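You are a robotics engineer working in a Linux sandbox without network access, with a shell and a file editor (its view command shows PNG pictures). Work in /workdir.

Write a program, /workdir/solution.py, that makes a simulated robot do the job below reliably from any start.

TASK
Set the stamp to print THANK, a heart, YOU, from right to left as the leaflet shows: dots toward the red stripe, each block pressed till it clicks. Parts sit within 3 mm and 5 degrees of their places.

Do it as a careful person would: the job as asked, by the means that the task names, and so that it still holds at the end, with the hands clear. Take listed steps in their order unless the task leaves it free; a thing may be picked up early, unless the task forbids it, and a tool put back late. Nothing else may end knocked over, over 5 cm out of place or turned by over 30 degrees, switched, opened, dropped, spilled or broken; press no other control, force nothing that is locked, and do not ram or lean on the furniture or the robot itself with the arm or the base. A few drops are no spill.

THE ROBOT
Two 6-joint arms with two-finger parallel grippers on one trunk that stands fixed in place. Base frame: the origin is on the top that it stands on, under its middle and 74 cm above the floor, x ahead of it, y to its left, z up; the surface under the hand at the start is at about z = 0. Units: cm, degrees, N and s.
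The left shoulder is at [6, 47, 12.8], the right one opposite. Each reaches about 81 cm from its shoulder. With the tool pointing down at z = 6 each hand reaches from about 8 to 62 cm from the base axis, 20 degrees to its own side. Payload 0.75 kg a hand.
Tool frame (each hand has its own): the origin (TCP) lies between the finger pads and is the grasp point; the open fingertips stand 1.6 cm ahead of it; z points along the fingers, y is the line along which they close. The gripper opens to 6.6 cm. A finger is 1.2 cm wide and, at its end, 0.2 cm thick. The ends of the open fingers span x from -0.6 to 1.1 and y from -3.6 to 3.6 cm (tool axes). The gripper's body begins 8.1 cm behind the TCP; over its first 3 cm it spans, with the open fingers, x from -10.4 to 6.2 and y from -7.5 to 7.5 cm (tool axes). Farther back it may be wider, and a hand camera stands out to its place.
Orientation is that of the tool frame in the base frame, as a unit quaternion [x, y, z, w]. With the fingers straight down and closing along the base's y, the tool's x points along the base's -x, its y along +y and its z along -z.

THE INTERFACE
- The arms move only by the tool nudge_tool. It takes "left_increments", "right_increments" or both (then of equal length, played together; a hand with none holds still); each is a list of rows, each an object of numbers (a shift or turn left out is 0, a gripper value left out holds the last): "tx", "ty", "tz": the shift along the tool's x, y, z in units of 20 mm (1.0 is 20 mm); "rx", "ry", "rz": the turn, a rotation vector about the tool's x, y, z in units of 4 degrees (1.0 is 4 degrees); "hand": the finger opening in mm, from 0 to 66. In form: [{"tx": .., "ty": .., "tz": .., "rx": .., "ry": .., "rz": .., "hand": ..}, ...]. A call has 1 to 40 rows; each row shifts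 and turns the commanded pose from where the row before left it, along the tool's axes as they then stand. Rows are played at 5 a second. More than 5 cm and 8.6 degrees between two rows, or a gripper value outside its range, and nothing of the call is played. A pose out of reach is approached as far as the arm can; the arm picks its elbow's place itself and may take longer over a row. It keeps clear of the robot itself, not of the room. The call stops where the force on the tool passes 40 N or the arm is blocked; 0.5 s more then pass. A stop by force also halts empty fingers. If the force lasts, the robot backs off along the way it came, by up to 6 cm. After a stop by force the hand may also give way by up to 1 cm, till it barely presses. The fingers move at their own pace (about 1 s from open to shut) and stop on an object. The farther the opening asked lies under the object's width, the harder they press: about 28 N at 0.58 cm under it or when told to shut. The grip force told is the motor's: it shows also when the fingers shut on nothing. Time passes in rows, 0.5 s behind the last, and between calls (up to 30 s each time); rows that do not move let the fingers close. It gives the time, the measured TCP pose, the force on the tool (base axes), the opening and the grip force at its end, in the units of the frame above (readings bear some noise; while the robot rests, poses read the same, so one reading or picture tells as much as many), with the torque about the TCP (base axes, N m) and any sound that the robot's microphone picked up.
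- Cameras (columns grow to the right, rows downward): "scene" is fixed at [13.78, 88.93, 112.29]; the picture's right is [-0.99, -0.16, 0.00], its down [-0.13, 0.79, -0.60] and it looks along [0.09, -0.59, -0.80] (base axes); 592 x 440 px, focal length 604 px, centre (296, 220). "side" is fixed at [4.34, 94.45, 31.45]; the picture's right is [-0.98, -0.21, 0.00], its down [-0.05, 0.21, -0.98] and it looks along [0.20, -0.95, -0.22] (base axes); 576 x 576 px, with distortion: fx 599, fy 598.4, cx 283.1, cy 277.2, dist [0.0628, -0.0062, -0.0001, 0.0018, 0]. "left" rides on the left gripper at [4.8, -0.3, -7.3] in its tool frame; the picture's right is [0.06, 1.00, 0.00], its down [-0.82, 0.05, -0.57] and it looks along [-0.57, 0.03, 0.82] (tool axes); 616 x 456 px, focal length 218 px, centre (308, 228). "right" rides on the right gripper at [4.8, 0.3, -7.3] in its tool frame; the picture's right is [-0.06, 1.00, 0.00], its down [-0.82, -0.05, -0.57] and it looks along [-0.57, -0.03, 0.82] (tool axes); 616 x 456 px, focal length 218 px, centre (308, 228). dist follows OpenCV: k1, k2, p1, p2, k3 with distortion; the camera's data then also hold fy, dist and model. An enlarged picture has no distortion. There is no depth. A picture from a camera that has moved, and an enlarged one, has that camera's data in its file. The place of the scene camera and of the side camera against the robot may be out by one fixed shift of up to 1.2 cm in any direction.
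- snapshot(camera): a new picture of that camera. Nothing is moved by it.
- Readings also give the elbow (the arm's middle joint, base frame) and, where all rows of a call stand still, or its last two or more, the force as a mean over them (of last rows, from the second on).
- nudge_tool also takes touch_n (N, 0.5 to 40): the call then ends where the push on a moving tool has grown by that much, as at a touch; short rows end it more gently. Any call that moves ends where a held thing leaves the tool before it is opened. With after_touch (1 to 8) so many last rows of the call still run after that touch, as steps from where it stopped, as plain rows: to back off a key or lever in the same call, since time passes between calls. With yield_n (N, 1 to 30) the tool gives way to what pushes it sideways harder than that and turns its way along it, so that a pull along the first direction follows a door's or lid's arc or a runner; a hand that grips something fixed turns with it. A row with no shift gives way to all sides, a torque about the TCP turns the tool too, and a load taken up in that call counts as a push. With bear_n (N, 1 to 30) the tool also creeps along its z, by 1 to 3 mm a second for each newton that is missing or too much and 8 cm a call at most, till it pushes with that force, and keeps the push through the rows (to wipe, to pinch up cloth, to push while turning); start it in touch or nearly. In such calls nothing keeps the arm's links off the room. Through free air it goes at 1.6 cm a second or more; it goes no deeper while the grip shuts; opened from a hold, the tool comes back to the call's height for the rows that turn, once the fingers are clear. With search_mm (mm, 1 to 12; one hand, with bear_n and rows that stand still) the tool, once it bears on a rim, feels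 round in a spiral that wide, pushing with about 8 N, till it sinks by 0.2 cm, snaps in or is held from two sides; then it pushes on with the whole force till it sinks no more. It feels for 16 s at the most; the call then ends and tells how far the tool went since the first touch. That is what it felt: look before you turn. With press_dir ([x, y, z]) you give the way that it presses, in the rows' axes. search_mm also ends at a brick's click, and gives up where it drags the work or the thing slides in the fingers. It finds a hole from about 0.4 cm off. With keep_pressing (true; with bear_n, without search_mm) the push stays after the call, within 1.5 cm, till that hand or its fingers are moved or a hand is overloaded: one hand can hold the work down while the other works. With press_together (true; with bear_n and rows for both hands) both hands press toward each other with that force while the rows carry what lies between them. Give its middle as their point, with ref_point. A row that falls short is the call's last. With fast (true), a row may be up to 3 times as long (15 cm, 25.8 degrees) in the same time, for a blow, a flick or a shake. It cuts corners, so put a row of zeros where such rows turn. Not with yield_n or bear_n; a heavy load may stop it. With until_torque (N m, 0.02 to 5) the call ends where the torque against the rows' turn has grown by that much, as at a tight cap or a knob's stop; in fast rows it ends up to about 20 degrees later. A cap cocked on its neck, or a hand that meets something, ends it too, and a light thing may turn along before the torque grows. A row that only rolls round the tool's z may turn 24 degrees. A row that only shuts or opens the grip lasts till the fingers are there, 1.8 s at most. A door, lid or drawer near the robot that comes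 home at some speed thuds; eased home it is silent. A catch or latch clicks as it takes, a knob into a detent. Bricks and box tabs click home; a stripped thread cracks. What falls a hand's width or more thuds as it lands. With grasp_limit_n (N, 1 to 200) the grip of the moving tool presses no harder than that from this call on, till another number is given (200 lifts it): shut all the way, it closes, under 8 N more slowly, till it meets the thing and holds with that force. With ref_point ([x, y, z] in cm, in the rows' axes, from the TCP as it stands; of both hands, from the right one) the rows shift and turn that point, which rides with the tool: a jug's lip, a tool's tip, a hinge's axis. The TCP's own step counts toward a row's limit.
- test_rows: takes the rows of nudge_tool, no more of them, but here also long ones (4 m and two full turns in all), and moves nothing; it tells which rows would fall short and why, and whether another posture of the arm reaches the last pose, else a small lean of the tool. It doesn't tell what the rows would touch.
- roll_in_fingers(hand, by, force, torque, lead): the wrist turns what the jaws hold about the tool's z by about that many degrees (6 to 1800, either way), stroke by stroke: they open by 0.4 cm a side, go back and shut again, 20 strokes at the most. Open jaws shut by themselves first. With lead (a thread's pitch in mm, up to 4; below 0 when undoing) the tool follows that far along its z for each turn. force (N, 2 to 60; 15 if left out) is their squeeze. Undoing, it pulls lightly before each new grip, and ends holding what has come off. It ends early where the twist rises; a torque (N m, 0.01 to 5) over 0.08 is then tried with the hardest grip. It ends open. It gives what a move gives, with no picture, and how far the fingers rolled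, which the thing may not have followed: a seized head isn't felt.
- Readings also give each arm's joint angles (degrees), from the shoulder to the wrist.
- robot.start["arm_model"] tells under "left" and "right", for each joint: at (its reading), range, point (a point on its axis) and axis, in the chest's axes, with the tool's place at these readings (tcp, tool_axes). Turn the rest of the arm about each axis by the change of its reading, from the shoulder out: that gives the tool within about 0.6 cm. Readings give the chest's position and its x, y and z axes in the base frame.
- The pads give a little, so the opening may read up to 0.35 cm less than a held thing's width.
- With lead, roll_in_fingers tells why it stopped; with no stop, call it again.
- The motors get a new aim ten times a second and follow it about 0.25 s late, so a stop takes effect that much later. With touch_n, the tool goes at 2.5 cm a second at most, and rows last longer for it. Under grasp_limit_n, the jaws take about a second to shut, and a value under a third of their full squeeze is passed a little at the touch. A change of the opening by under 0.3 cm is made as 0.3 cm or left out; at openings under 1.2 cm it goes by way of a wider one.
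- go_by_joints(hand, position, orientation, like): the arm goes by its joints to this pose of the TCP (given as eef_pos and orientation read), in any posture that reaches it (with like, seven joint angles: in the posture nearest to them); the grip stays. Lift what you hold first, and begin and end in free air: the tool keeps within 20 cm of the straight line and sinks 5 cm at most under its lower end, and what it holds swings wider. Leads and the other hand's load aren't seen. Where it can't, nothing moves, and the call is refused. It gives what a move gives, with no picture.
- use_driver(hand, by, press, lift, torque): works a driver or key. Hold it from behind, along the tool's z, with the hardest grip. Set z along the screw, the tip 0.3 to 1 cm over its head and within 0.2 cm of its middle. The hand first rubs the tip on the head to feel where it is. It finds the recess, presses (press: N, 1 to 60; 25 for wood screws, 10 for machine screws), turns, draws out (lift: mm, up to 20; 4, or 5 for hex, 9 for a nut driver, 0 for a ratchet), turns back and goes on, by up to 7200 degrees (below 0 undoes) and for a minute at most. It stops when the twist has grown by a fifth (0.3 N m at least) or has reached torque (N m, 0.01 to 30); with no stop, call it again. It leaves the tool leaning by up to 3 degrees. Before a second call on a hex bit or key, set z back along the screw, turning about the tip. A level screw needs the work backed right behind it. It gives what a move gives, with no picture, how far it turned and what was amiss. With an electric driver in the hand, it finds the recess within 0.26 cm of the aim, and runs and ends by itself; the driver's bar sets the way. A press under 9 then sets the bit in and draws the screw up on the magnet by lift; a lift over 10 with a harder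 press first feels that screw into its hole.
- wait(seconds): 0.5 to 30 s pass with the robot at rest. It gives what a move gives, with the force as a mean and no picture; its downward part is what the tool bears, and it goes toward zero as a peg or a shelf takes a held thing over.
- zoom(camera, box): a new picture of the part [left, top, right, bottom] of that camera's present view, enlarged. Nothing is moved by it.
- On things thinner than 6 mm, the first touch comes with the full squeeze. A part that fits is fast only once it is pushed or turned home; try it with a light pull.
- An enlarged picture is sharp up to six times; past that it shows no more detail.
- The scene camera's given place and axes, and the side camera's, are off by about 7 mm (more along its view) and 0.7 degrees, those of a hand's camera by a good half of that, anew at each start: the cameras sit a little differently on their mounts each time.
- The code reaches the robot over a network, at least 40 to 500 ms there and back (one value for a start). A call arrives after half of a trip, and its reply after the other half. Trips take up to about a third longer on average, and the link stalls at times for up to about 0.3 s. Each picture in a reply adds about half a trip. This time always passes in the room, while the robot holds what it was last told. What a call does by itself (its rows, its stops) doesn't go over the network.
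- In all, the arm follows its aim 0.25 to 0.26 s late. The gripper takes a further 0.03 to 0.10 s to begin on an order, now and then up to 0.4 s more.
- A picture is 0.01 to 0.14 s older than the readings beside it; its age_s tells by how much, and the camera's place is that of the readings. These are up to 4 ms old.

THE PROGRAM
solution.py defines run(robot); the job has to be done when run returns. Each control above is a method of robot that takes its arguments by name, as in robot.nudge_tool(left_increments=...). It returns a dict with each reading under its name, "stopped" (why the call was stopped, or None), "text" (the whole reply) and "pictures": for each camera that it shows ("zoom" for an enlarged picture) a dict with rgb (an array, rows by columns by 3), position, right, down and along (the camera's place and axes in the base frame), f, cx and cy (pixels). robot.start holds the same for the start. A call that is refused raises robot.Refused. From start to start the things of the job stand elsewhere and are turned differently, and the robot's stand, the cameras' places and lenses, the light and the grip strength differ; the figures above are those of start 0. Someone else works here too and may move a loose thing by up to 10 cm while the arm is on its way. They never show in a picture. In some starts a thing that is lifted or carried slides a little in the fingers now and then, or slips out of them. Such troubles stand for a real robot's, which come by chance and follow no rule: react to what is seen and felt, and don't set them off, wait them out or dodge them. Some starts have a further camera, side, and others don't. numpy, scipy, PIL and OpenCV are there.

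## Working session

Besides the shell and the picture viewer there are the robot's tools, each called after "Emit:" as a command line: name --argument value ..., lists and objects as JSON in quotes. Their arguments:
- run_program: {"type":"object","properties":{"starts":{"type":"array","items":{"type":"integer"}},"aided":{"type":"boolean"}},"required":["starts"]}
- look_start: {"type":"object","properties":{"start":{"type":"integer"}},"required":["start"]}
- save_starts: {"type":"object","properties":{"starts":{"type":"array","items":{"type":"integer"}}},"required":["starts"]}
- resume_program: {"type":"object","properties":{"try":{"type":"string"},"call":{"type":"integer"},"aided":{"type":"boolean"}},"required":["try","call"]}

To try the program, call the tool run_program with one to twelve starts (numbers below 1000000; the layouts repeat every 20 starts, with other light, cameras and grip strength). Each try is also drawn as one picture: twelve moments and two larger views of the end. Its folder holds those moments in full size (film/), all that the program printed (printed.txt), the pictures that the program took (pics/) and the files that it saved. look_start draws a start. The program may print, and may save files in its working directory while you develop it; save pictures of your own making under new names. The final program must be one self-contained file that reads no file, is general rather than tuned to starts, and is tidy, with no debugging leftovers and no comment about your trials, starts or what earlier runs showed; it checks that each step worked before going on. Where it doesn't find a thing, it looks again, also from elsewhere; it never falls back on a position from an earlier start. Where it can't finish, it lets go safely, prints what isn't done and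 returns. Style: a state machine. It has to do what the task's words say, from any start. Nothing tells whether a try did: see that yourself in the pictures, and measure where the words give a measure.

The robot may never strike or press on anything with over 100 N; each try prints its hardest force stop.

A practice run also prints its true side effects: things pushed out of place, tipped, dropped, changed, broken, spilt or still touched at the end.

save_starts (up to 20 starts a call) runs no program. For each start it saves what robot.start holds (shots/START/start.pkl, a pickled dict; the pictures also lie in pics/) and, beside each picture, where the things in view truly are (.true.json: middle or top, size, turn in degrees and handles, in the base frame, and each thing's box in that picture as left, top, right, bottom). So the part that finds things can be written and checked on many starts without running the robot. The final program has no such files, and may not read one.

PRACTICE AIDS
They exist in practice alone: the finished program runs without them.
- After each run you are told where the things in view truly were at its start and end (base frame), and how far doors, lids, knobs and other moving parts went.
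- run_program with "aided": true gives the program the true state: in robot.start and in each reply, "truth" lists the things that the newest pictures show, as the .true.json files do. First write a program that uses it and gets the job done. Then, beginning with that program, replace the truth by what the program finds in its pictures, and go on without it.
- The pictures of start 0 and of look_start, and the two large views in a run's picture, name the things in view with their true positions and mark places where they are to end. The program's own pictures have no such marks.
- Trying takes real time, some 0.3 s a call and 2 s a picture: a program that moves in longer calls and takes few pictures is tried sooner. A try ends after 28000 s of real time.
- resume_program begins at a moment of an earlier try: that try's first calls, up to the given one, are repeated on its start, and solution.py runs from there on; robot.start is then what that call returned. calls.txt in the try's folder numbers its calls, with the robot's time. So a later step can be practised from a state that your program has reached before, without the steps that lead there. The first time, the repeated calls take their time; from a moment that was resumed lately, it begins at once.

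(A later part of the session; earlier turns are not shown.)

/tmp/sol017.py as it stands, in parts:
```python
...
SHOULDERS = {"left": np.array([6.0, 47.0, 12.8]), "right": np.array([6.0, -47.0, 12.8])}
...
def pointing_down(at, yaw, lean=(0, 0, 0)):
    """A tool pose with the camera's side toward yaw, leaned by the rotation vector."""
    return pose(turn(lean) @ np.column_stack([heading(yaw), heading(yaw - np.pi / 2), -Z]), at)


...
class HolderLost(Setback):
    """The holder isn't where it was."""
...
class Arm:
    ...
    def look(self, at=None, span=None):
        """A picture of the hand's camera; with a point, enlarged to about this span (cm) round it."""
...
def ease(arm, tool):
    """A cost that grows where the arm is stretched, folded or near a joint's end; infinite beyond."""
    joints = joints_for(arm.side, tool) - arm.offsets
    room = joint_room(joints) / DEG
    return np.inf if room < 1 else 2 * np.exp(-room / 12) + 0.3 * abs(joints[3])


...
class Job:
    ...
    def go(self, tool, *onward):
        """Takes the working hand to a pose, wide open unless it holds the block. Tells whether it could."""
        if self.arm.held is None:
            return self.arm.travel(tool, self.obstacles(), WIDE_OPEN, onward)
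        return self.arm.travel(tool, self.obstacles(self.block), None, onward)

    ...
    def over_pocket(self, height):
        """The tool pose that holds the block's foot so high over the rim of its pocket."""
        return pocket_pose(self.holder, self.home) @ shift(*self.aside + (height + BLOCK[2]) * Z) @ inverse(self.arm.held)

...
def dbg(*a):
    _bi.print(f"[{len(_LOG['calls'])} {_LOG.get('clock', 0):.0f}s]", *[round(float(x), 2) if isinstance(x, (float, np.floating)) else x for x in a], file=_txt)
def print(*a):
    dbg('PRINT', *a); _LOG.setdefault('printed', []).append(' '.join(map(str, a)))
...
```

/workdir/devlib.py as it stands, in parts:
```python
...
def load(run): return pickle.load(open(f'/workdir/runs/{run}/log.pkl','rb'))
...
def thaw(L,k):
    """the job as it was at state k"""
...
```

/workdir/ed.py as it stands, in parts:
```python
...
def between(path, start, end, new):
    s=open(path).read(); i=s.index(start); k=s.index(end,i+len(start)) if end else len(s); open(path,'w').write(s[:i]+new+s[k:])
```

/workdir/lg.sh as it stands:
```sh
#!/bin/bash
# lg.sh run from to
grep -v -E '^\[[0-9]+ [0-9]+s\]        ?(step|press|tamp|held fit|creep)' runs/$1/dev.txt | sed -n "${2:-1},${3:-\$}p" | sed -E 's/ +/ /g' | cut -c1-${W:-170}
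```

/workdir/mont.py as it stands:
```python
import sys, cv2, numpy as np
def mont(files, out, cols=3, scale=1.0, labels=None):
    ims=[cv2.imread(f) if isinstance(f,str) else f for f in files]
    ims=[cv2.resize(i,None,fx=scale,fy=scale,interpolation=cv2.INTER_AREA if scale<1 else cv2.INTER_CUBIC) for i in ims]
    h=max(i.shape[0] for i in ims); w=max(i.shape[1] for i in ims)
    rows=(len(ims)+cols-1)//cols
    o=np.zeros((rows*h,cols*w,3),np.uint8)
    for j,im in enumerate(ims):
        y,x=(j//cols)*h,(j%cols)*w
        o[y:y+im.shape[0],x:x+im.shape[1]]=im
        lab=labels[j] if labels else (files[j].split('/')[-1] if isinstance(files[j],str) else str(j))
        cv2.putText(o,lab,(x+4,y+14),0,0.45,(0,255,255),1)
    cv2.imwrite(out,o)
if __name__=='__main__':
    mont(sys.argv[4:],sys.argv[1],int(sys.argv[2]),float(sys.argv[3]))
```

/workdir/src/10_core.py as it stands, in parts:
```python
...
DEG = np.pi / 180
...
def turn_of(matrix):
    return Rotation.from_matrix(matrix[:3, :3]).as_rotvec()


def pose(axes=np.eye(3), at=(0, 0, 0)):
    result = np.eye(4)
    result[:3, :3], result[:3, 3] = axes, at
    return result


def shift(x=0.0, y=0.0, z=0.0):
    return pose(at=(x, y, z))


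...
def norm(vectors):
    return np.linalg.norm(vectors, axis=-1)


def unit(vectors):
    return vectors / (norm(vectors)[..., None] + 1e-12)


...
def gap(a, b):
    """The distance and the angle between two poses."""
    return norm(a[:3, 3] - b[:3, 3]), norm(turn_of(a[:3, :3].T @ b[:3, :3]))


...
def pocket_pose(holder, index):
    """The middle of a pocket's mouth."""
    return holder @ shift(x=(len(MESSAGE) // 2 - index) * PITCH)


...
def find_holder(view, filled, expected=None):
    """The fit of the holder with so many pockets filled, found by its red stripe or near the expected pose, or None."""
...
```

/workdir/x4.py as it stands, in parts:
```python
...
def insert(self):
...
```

```bash
cd /workdir; ./lg.sh 017_start60 | grep -n -E 'SETBACK|let_go|SET |pick ' | head -60; cat devlib.py; cat t28.py
```

```text
61:[174 359s] pick T right lean 0 2.4 4.4 1.93 goal None
71:[195 414s] pick T right lean 0 2.4 4.4 1.84 goal None
88:[242 493s] SET T
90:[242 493s] pick H right lean 38 2.4 4.4 1.65 goal [25.08 -8.38 2.2 ]
101:[270 543s] pick H right lean 0 2.4 4.4 2.15 goal None
108:[284 564s] SETBACK check_holder the holder isn't where it was
110:[285 567s] == 63 let_go
130:[352 722s] pick H right lean 0 2.4 4.4 1.91 goal None
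137:[367 741s] SETBACK check_holder the holder isn't where it was
139:[368 745s] == 82 let_go
152:[426 886s] pick H right lean 0 2.4 4.4 1.92 goal None
159:[441 905s] SETBACK check_holder the holder isn't where it was
161:[442 908s] == 97 let_go
179:[509 1062s] pick H right lean 0 2.4 4.4 1.91 goal None
186:[523 1080s] SETBACK check_holder the holder isn't where it was
188:[524 1084s] == 114 let_go
194:[573 1202s] pick H right lean 0 2.4 4.4 1.94 goal None
201:[589 1222s] SETBACK check_holder the holder isn't where it was
203:[590 1226s] == 125 let_go
209:[639 1350s] pick H right lean 0 2.4 4.4 1.92 goal None
216:[654 1369s] SETBACK check_holder the holder isn't where it was
218:[655 1373s] == 136 let_go
228:[710 1504s] pick H right lean 0 2.4 4.4 1.9 goal None
239:[737 1542s] pick H left lean 0 2.4 4.4 1.36 goal None
256:[785 1616s] SET H
258:[785 1616s] pick A left lean 38 2.4 4.4 1.93 goal [38.84 41.68 2.2 ]
269:[813 1663s] pick A left lean 0 2.4 4.4 0.92 goal None
286:[858 1730s] SET A
288:[858 1730s] pick N left lean 15 3.0 5.0 2.14 goal [42.86 37.7 1.7 ]
299:[885 1771s] pick N left lean 38 2.4 4.4 1.36 goal [34.84 41.66 2.2 ]
307:[895 1793s] pick N left lean 38 2.4 4.4 1.36 goal [40.84 41.69 2.2 ]
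318:[922 1838s] pick N left lean 0 2.4 4.4 0.83 goal None
335:[967 1906s] SET N
337:[967 1906s] pick K left lean 38 2.4 4.4 1.92 goal [36.85 39.67 2.2 ]
341:[971 1912s] pick K left lean 17 2.4 4.4 1.55 goal [40.85 39.69 1.7 ]
345:[975 1918s] pick K left lean 38 2.4 4.4 1.9 goal [42.86 37.7 2.2 ]
349:[979 1923s] pick K left lean 7 2.4 4.4 2.19 goal [42.85 39.7 1.7 ]
353:[980 1923s] pick K left lean 7 2.4 4.4 2.34 goal [40.84 41.69 1.7 ]
357:[981 1923s] pick K left lean 16 2.4 4.4 1.3 goal [44.84 41.71 1.7 ]
361:[985 1931s] pick K left lean 38 2.4 4.4 1.85 goal [40.84 41.69 2.2 ]
365:[989 1936s] pick K left lean 15 2.4 4.4 1.33 goal [36.84 41.67 1.7 ]
369:[993 1941s] pick K left lean 38 2.4 4.4 1.83 goal [38.85 39.68 2.2 ]
373:[997 1946s] pick K left lean 16 2.4 4.4 1.32 goal [42.85 39.7 1.7 ]
377:[1001 1952s] pick K left lean 38 2.4 4.4 1.87 goal [38.84 41.68 2.2 ]
388:[1029 1996s] pick K left lean 0 2.4 4.4 0.79 goal None
405:[1075 2069s] SET K
407:[1075 2069s] pick heart left lean 0 2.4 4.4 0.76 goal None
424:[1119 2133s] SET heart
426:[1119 2133s] pick Y right lean 38 2.4 4.4 1.29 goal [23.08 -8.39 2.2 ]
437:[1150 2184s] pick Y left lean 0 2.4 4.4 1.85 goal None
454:[1198 2266s] SET Y
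456:[1198 2266s] pick O right lean 0 1.8 3.8 0.59 goal [23.07 -6.39 2.2 ]
467:[1228 2317s] pick O left lean 0 2.4 4.4 2.97 goal None
504:[1316 2444s] SET O
506:[1316 2444s] pick U right lean 38 2.4 4.4 2.02 goal [23.07 -6.39 2.2 ]
517:[1346 2496s] pick U left lean 0 2.4 4.4 1.35 goal None
534:[1393 2576s] SET U
import pickle, glob, numpy as np, cv2, sys
sys.path.insert(0,'/workdir')
from mont import mont
for _f in sorted(glob.glob('/workdir/src/[0-9]*.py')): exec(compile(open(_f).read(),_f,'exec'))
np.set_printoptions(precision=2,suppress=True,linewidth=200)
def dbg(*a): pass
def load(run): return pickle.load(open(f'/workdir/runs/{run}/log.pkl','rb'))
def mkview(e,cover=True):
    v=View(dict(rgb=cv2.imdecode(e['png'],1),f=e['f'],cx=e['centre'][0]+.5,cy=e['centre'][1]+.5),e['pose'],e.get('brown',1.7))
    if cover and e['doubt']: cover_fingers(v,e['tool'],e['width'],e['doubt'])
    return v
def img(v,gamma=1.0,mask=False):
    im=(255*(v.rgb[:,:,::-1]/255)**gamma).astype(np.uint8).copy()
    if mask: cv2.drawContours(im,cv2.findContours(v.free,cv2.RETR_LIST,cv2.CHAIN_APPROX_SIMPLE)[0],-1,(255,0,255),1)
    return im
def draw(im,v,T,edges,col=(0,255,0)):
    for e in edges:
        p=np.clip(v.project(carry(T,[e.a,e.b])),-3e3,3e3)*16
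        cv2.line(im,tuple(p[0].astype(int).tolist()),tuple(p[1].astype(int).tolist()),col,1,cv2.LINE_AA,4)
    return im
def load005(s):
    """run 005 with the poses put right"""
    L=load(f'005_start{s}'); H,S=pickle.load(open('/workdir/cal005.pkl','rb'))[s]; M=shift(.35,0,.1)
    off={}
    for side in SHOULDERS:
        def err(p):
            rows=[p/(5*DEG)]
            for sd,m,seen,cov,mount,n in S:
                if sd!=side: continue
                pr=inverse(tool_pose(side,m+p)@M@mount)@H
                rows.append(np.linalg.cholesky(np.linalg.inv(cov+np.diag(np.repeat([.15*DEG,.05],3)**2))).T@np.r_[turn_of(pr@inverse(seen)),pr[:3,3]-seen[:3,3]])
            return np.concatenate(rows)
        off[side]=least_squares(err,np.zeros(6),loss='soft_l1').x
    for e in L['views']:
        e['tool']=tool_pose(e['side'],e['motors']+off[e['side']]); e['pose']=e['tool']@M@e['mount']
    L['holder']=H; L['board']=(H@shift(0,8.5,-2.6),np.array([36,16.5,.4]))
    return L
def drawblock(im,v,T,col=(0,255,0)): return draw(im,v,T,block_outline(carry(inverse(T),v.eye),2),col)
def floor_of(board): return lambda p: BOARD_TOP*(np.abs(carry(inverse(board[0]),p)[...,:2])<board[1][:2]).all(-1)
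def crop(im,v,c,h=140):
    p=np.clip(v.project(c).astype(int),h,v.size-h); return im[p[1]-h:p[1]+h,p[0]-h:p[0]+h]
def thaw(L,k):
    """the job as it was at state k"""
    s=pickle.loads(L['states'][k][2]); job=Job.__new__(Job); job.__dict__.update(s['d']); job.arms=[]; job.blocks=[]
    for d in s['arms']: a=Arm.__new__(Arm); a.__dict__.update(d); job.arms.append(a)
    for d in s['blocks']: b=Block(None); b.__dict__.update(d); job.blocks.append(b)
    job.arm=None if s['arm'] is None else job.arms[s['arm']]; job.block=None if s['block'] is None else job.blocks[s['block']]
    job.grasp=s['grasp'] and Grasp(job.arms[s['grasp'][0]],*s['grasp'][1:])
    return job
from devlib import *
L=load('017_start60'); job=thaw(L,61); print(L['states'][61][1]); arm=job.arm; pocket=pocket_pose(job.holder,job.home)
toward = unit(job.holder[:3, 3] - pocket[:3, 3]) * 4
print(arm.side,[round(ease(arm,shift(*toward) @ pocket @ pointing_down(h * Z, y * DEG)),1) for h,y in product((9.8, 12.3), (72, -72, 108, -108))])
```

View /workdir/runs/017_start64/film.png

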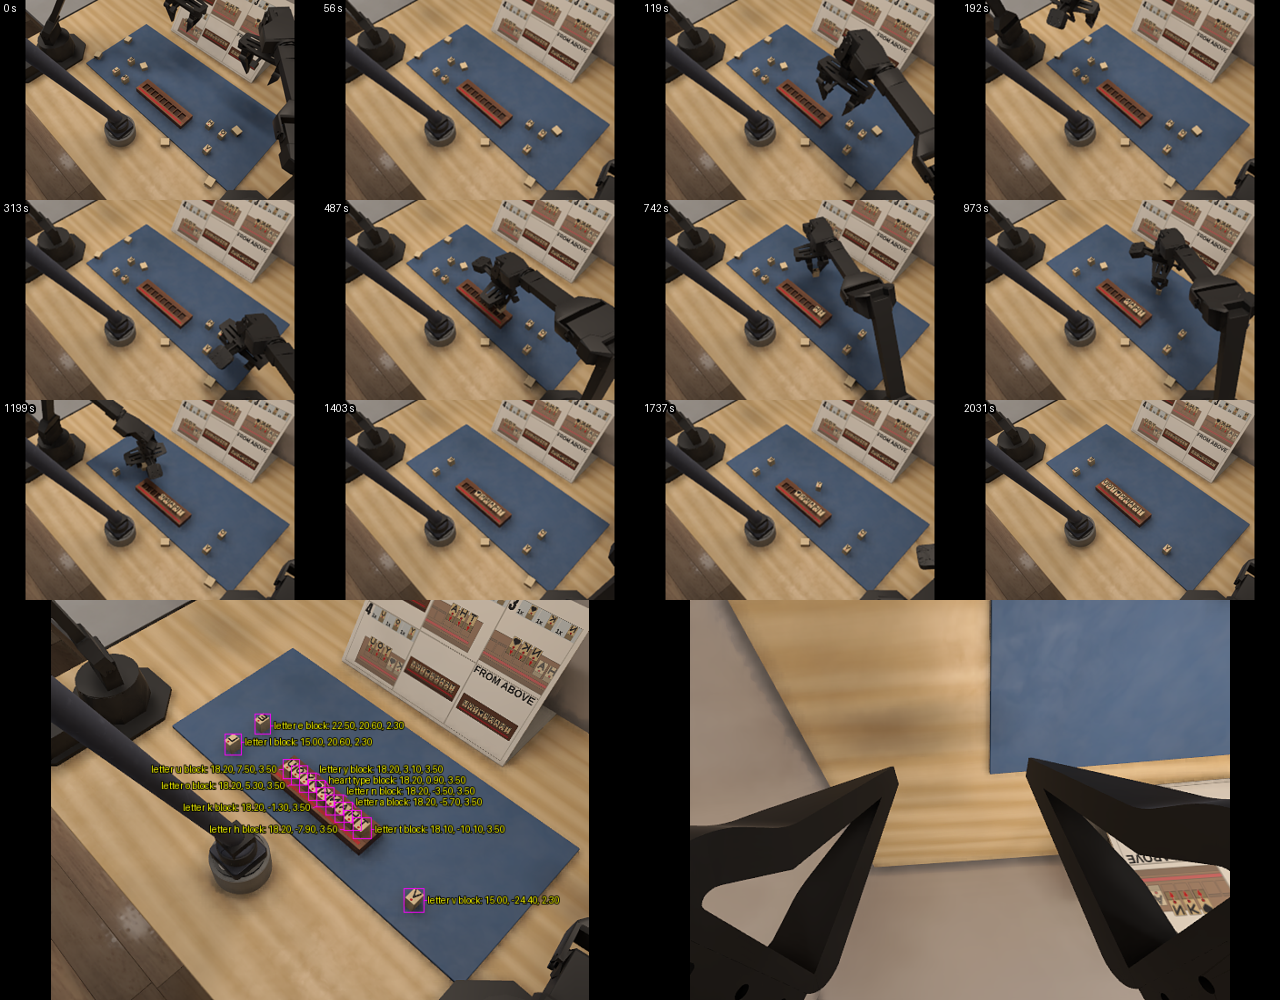

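```bash
cd /workdir; cat > t29.py <<'E'
from devlib import *
L=load('017_start60'); job=thaw(L,61); arm=job.arm; pocket=pocket_pose(job.holder,job.home)
print(job.holder[:3,3], pocket[:3,3], norm((pocket[:3,3]-SHOULDERS[arm.side])[:2]))
along = unit(job.holder[:3, 3] - pocket[:3, 3]); back=unit((SHOULDERS[arm.side]-pocket[:3,3])*(X+Y))
for a,b in product((4,0),(0,3,6,10)):
    print(a,b,[round(ease(arm,shift(*a*along+b*back) @ pocket @ pointing_down(h * Z, y * DEG)),1) for h,y in product((9.8, 12.3), (72, -72, 108, -108))])
print(ease(arm,job.over_pocket(3.6)), job.over_pocket(3.6)[:3,3])
E
python3 t29.py; sed -n 225,335p src/10_core.py
```

```text
[28.37  8.24  3.03] [28.39  1.64  3.03] 53.55051410596195
4 0 [inf, inf, inf, inf, inf, inf, inf, inf]
4 3 [np.float64(0.4), np.float64(0.4), np.float64(0.4), np.float64(0.4), np.float64(0.4), np.float64(0.4), np.float64(0.4), np.float64(0.4)]
4 6 [np.float64(0.2), np.float64(0.2), np.float64(0.2), np.float64(0.2), np.float64(0.2), np.float64(0.2), np.float64(0.2), np.float64(0.2)]
4 10 [np.float64(0.1), np.float64(0.1), np.float64(0.1), np.float64(0.1), np.float64(0.1), np.float64(0.1), np.float64(0.1), np.float64(0.1)]
0 0 [np.float64(0.3), np.float64(0.3), np.float64(0.3), np.float64(0.3), np.float64(0.3), np.float64(0.3), np.float64(0.3), np.float64(0.3)]
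0 3 [np.float64(0.2), np.float64(0.2), np.float64(0.2), np.float64(0.2), np.float64(0.2), np.float64(0.2), np.float64(0.2), np.float64(0.2)]
0 6 [np.float64(0.1), np.float64(0.1), np.float64(0.1), np.float64(0.1), np.float64(0.1), np.float64(0.1), np.float64(0.1), np.float64(0.1)]
0 10 [np.float64(0.1), np.float64(0.1), np.float64(0.1), np.float64(0.1), np.float64(0.1), np.float64(0.1), np.float64(0.1), np.float64(0.1)]
0.7122286562817567 [28.39  1.45  9.76]

# ---------------------------------------------------------------- the fingers, as a hand camera sees them

FINGERTIP = 1.55


def finger_section(width, side, back, grow=0.0):
    """The corners of a finger's cross section, so far back from its tip, in the tool's axes."""
    xs = (0.855 + 0.21 * back + grow, -0.155 - 0.352 * back - grow)
    ys = (width / 2 + 0.1 * back - grow, width / 2 + 0.16 + 0.422 * back + grow)
    return np.array([(x, side * y, FINGERTIP - back + grow) for x, y in product(xs, ys)])


def finger_outline(width):
    edges = []
    for side in (-1, 1):
        tip, root = finger_section(width, side, 0), finger_section(width, side, 2.5)
        edges += [Edge(tip[0], tip[2], -side * Y, BRIGHTER), Edge(tip[2], root[2], -side * Y, BRIGHTER),
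                  Edge(tip[1], root[1], Z, BRIGHTER)]
    return lambda eye, reach: edges


def cover_fingers(view, tool, width, grow):
    for side in (-1, 1):
        blade = [finger_section(width, side, back, grow) for back in (0, 6.3)]
        root = [(x, side * (width / 2 + y), z) for x, y, z in product((-2.2, 2.4), (0.4, 3.6), (-3.4, -6))]
        view.cover(carry(tool, np.vstack(blade)))
        view.cover(carry(tool, root))


# ---------------------------------------------------------------- the holder

def pocket_pose(holder, index):
    """The middle of a pocket's mouth."""
    return holder @ shift(x=(len(MESSAGE) // 2 - index) * PITCH)


def seat_pose(holder, index):
    """The pose of a block that is home in this pocket."""
    return pocket_pose(holder, index) @ shift(z=BLOCK[2] - POCKET_DEPTH)


def block_box(frame):
    return frame, BLOCK + RELIEF * Z


def holder_box(holder):
    return holder @ shift(z=-HOLDER[2]), HOLDER


def seated_boxes(holder, filled):
    return [block_box(seat_pose(holder, index)) for index in range(filled)]


def holder_outline(eye, reach):
    """The stripe and the rim; the pockets, which all look alike, only once the pose is near."""
    length, width, _ = HOLDER
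    edges = []
    for side in (-1, 1):
        y, x = -2.2 + 0.3 * side, 10.47 * side
        edges += [Edge((-10.4, y, 0.04), (10.4, y, 0.04), side * Y, LESS_RED),
                  Edge((x, -2.5, 0.04), (x, -1.9, 0.04), side * X, LESS_RED)]
        if side * eye[1] < width:
            edges.append(Edge((-length, side * width, 0), (length, side * width, 0), side * Y, BLUER))
        if side * eye[0] < length:
            edges.append(Edge((side * length, -width, 0), (side * length, width, 0), side * X, BLUER))
        if reach < 8:
            for index in range(len(MESSAGE)):
                middle = pocket_pose(np.eye(4), index)[0, 3]
                x, y = middle + side * POCKET[0], side * POCKET[1]
                edges += [Edge((x, -1.1, 0), (x, 1.1, 0), -side * X, DARKER),
                          Edge((middle - 0.8, y, 0), (middle + 0.8, y, 0), -side * Y, DARKER)]
    return edges


def fit_holder(view, guess, filled, reaches=(24, 14, 8, 5, 3, 2), trust=(8 * DEG, 8 * DEG, 3)):
    return fit_edges(view, guess, holder_outline, reaches, 0.3, seated_boxes(guess, filled), trust)


def find_holder(view, filled, expected=None):
    """The fit of the holder with so many pockets filled, found by its red stripe or near the expected pose, or None."""
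    red, green, blue = np.moveaxis(blurred(view.rgb, 0.7) + 6, 2, 0)
    mask = (red > 2 * green) & (blue > 0.7 * green) & (red > 45) & (view.free > 0)
    count, labels = cv2.connectedComponents(mask.astype(np.uint8))
    fits = [] if expected is None else [fit_holder(view, expected @ shift(x=slide), filled) for slide in (0, -PITCH, PITCH)]
    for label in range(1, count):
        pixels = np.argwhere(labels == label)[:, ::-1]
        if len(pixels) < 30:
            continue
        points = view.on_plane(pixels, HOLDER_TOP)[:, :2]
        along = np.linalg.eigh(np.cov(points.T))[1][:, 1]
        spread = (points - points.mean(0)) @ along
        if not 16 < np.ptp(spread) < 27:
            continue
        middle = points.mean(0) + along * (spread.max() + spread.min()) / 2
        for yaw in np.arctan2(along[1], along[0]) + np.array([0, np.pi]):
            guess = pose(turn(yaw * Z), (*middle, HOLDER_TOP)) @ shift(y=2.2)
            fits += [fit_holder(view, guess @ shift(x=slide), filled, (12, 8, 5, 3, 2)) for slide in (0, -1, 1)]
    good = [fit for fit in fits if fit.share > 0.65 and fit.count > 200 - 13 * filled]
    return max(good, key=lambda fit: fit.count * fit.share, default=None)


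def brownness(view, holder):
    pixels = view.project(carry(holder, [(x, y, 0) for x, y in product(range(-10, 11), (-1.6, 1.7, 2.2, 2.6))]))
    red, green, _ = (view.sample(pixels, blurred(view.rgb, 0.7)) + 3)[view.shows(pixels)].T
    return np.median(red / green)


def level(holder):
    """The holder's pose laid flat on the board."""
    return pose(turn(np.arctan2(holder[1, 0], holder[0, 0]) * Z), (*holder[:2, 3], HOLDER_TOP))
```

```bash
cd /workdir; cat > /tmp/e.py <<'E'
import sys; sys.path.insert(0,'/workdir')
from ed import *
between(j, '''        toward = unit(self.holder[:3, 3] - pocket[:3, 3]) * min''', '''        raise HolderLost("the holder isn't where it was")

    def check_holder''', '''        inward = unit(self.holder[:3, 3] - pocket[:3, 3]) * min(gap(self.holder, pocket)[0], 4)
        back = unit((SHOULDERS[arm.side] - pocket[:3, 3]) * (X + Y))
        options = []
        for short, height, yaw in product((0, 3, 6), (9.8, 12.3), (72, -72, 108, -108)):
            tool = shift(*inward + short * back) @ pocket @ pointing_down(height * Z, yaw * DEG)
            options.append((ease(arm, tool) + 0.15 * short + 0.2 * height, tool))
        tools = [tool for cost, tool in sorted(options, key=lambda option: option[0]) if cost < np.inf]
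        for view in islice((arm.look() for tool in tools if self.go(tool)), 6):
            fit = find_holder(view, self.home, self.holder)
            if fit is not None:
                dbg('   overview', fit.pose[:3, 3], turn_of(fit.pose) / DEG, fit.share, fit.count)
                return fit.pose
''')
E
cat ed.py; sed -n 1,100p src/10_core.py
```

```text
c,b,a,p,j=['src/10_core.py','src/20_blocks.py','src/30_arm.py','src/40_plan.py','src/50_job.py']
def sub(path, old, new, count=1):
    s=open(path).read(); assert s.count(old)>=1, (path, old); open(path,'w').write(s.replace(old,new) if count==0 else s.replace(old,new,count))
def between(path, start, end, new):
    s=open(path).read(); i=s.index(start); k=s.index(end,i+len(start)) if end else len(s); open(path,'w').write(s[:i]+new+s[k:])
"""Sets the type of a stamp: THANK, a heart, YOU, from right to left, dots toward the red stripe.

The arms are calibrated against their own fingers and the holder. Each block is then found and
read with the hand cameras, stood up if it lies, lined up with its pocket by sight and pressed
home. Lengths are in cm, angles in radians, and poses are 4 x 4 matrices in the base frame.
"""
from collections import namedtuple
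from itertools import combinations, islice, product

import cv2
import numpy as np
from scipy.optimize import least_squares
from scipy.spatial.transform import Rotation

MESSAGE = ("T", "H", "A", "N", "K", "heart", "Y", "O", "U")

# A block's axes: x across its thin side, y from the dot to the letter's head, z out of the letter.
BLOCK = np.array([0.9, 1.2, 1.4])  # half sizes
RELIEF = 0.2
# The holder's axes lie in its top: x toward the first pocket, y away from the stripe, z up.
HOLDER = np.array([11.2, 3.0, 1.1])
POCKET = np.array([0.94, 1.24])
POCKET_DEPTH = 1.0
PITCH = 2.2
BOARD_TOP = 0.8
HOLDER_TOP = BOARD_TOP + 2 * HOLDER[2]

DEG = np.pi / 180
X, Y, Z = np.eye(3)


# ---------------------------------------------------------------- geometry

def turn(vector):
    return cv2.Rodrigues(np.array(vector, float))[0]


def turn_of(matrix):
    return Rotation.from_matrix(matrix[:3, :3]).as_rotvec()


def pose(axes=np.eye(3), at=(0, 0, 0)):
    result = np.eye(4)
    result[:3, :3], result[:3, 3] = axes, at
    return result


def shift(x=0.0, y=0.0, z=0.0):
    return pose(at=(x, y, z))


def inverse(frame):
    return pose(frame[:3, :3].T, -frame[:3, :3].T @ frame[:3, 3])


def carry(frame, points):
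    return np.asarray(points, float) @ frame[:3, :3].T + frame[:3, 3]


def norm(vectors):
    return np.linalg.norm(vectors, axis=-1)


def unit(vectors):
    return vectors / (norm(vectors)[..., None] + 1e-12)


def wrap(angle):
    return (angle + np.pi) % (2 * np.pi) - np.pi


def heading(angle):
    return np.array([np.cos(angle), np.sin(angle), 0.0])


def gap(a, b):
    """The distance and the angle between two poses."""
    return norm(a[:3, 3] - b[:3, 3]), norm(turn_of(a[:3, :3].T @ b[:3, :3]))


def box_distance(points, frame, half):
    beyond = np.abs((points - frame[:3, 3]) @ frame[:3, :3]) - half
    return norm(np.maximum(beyond, 0)) + np.minimum(beyond.max(-1), 0)


def rod_distance(points, a, b, radius):
    a, b = np.asarray(a, float), np.asarray(b, float)
    share = np.clip((points - a) @ (b - a) / ((b - a) @ (b - a)), 0, 1)
    return norm(points - a - share[..., None] * (b - a)) - radius


def box_hides(eye, points, frame, half):
    """Whether the box lies between the eye and each of the points."""
    start = (eye - frame[:3, 3]) @ frame[:3, :3]
    rays = (points - eye) @ frame[:3, :3] + 1e-9
    low, high = (-half - start) / rays, (half - start) / rays
    enters, leaves = np.minimum(low, high).max(-1), np.maximum(low, high).min(-1)
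    return (enters < leaves) & (enters < 1) & (leaves > 0)
```

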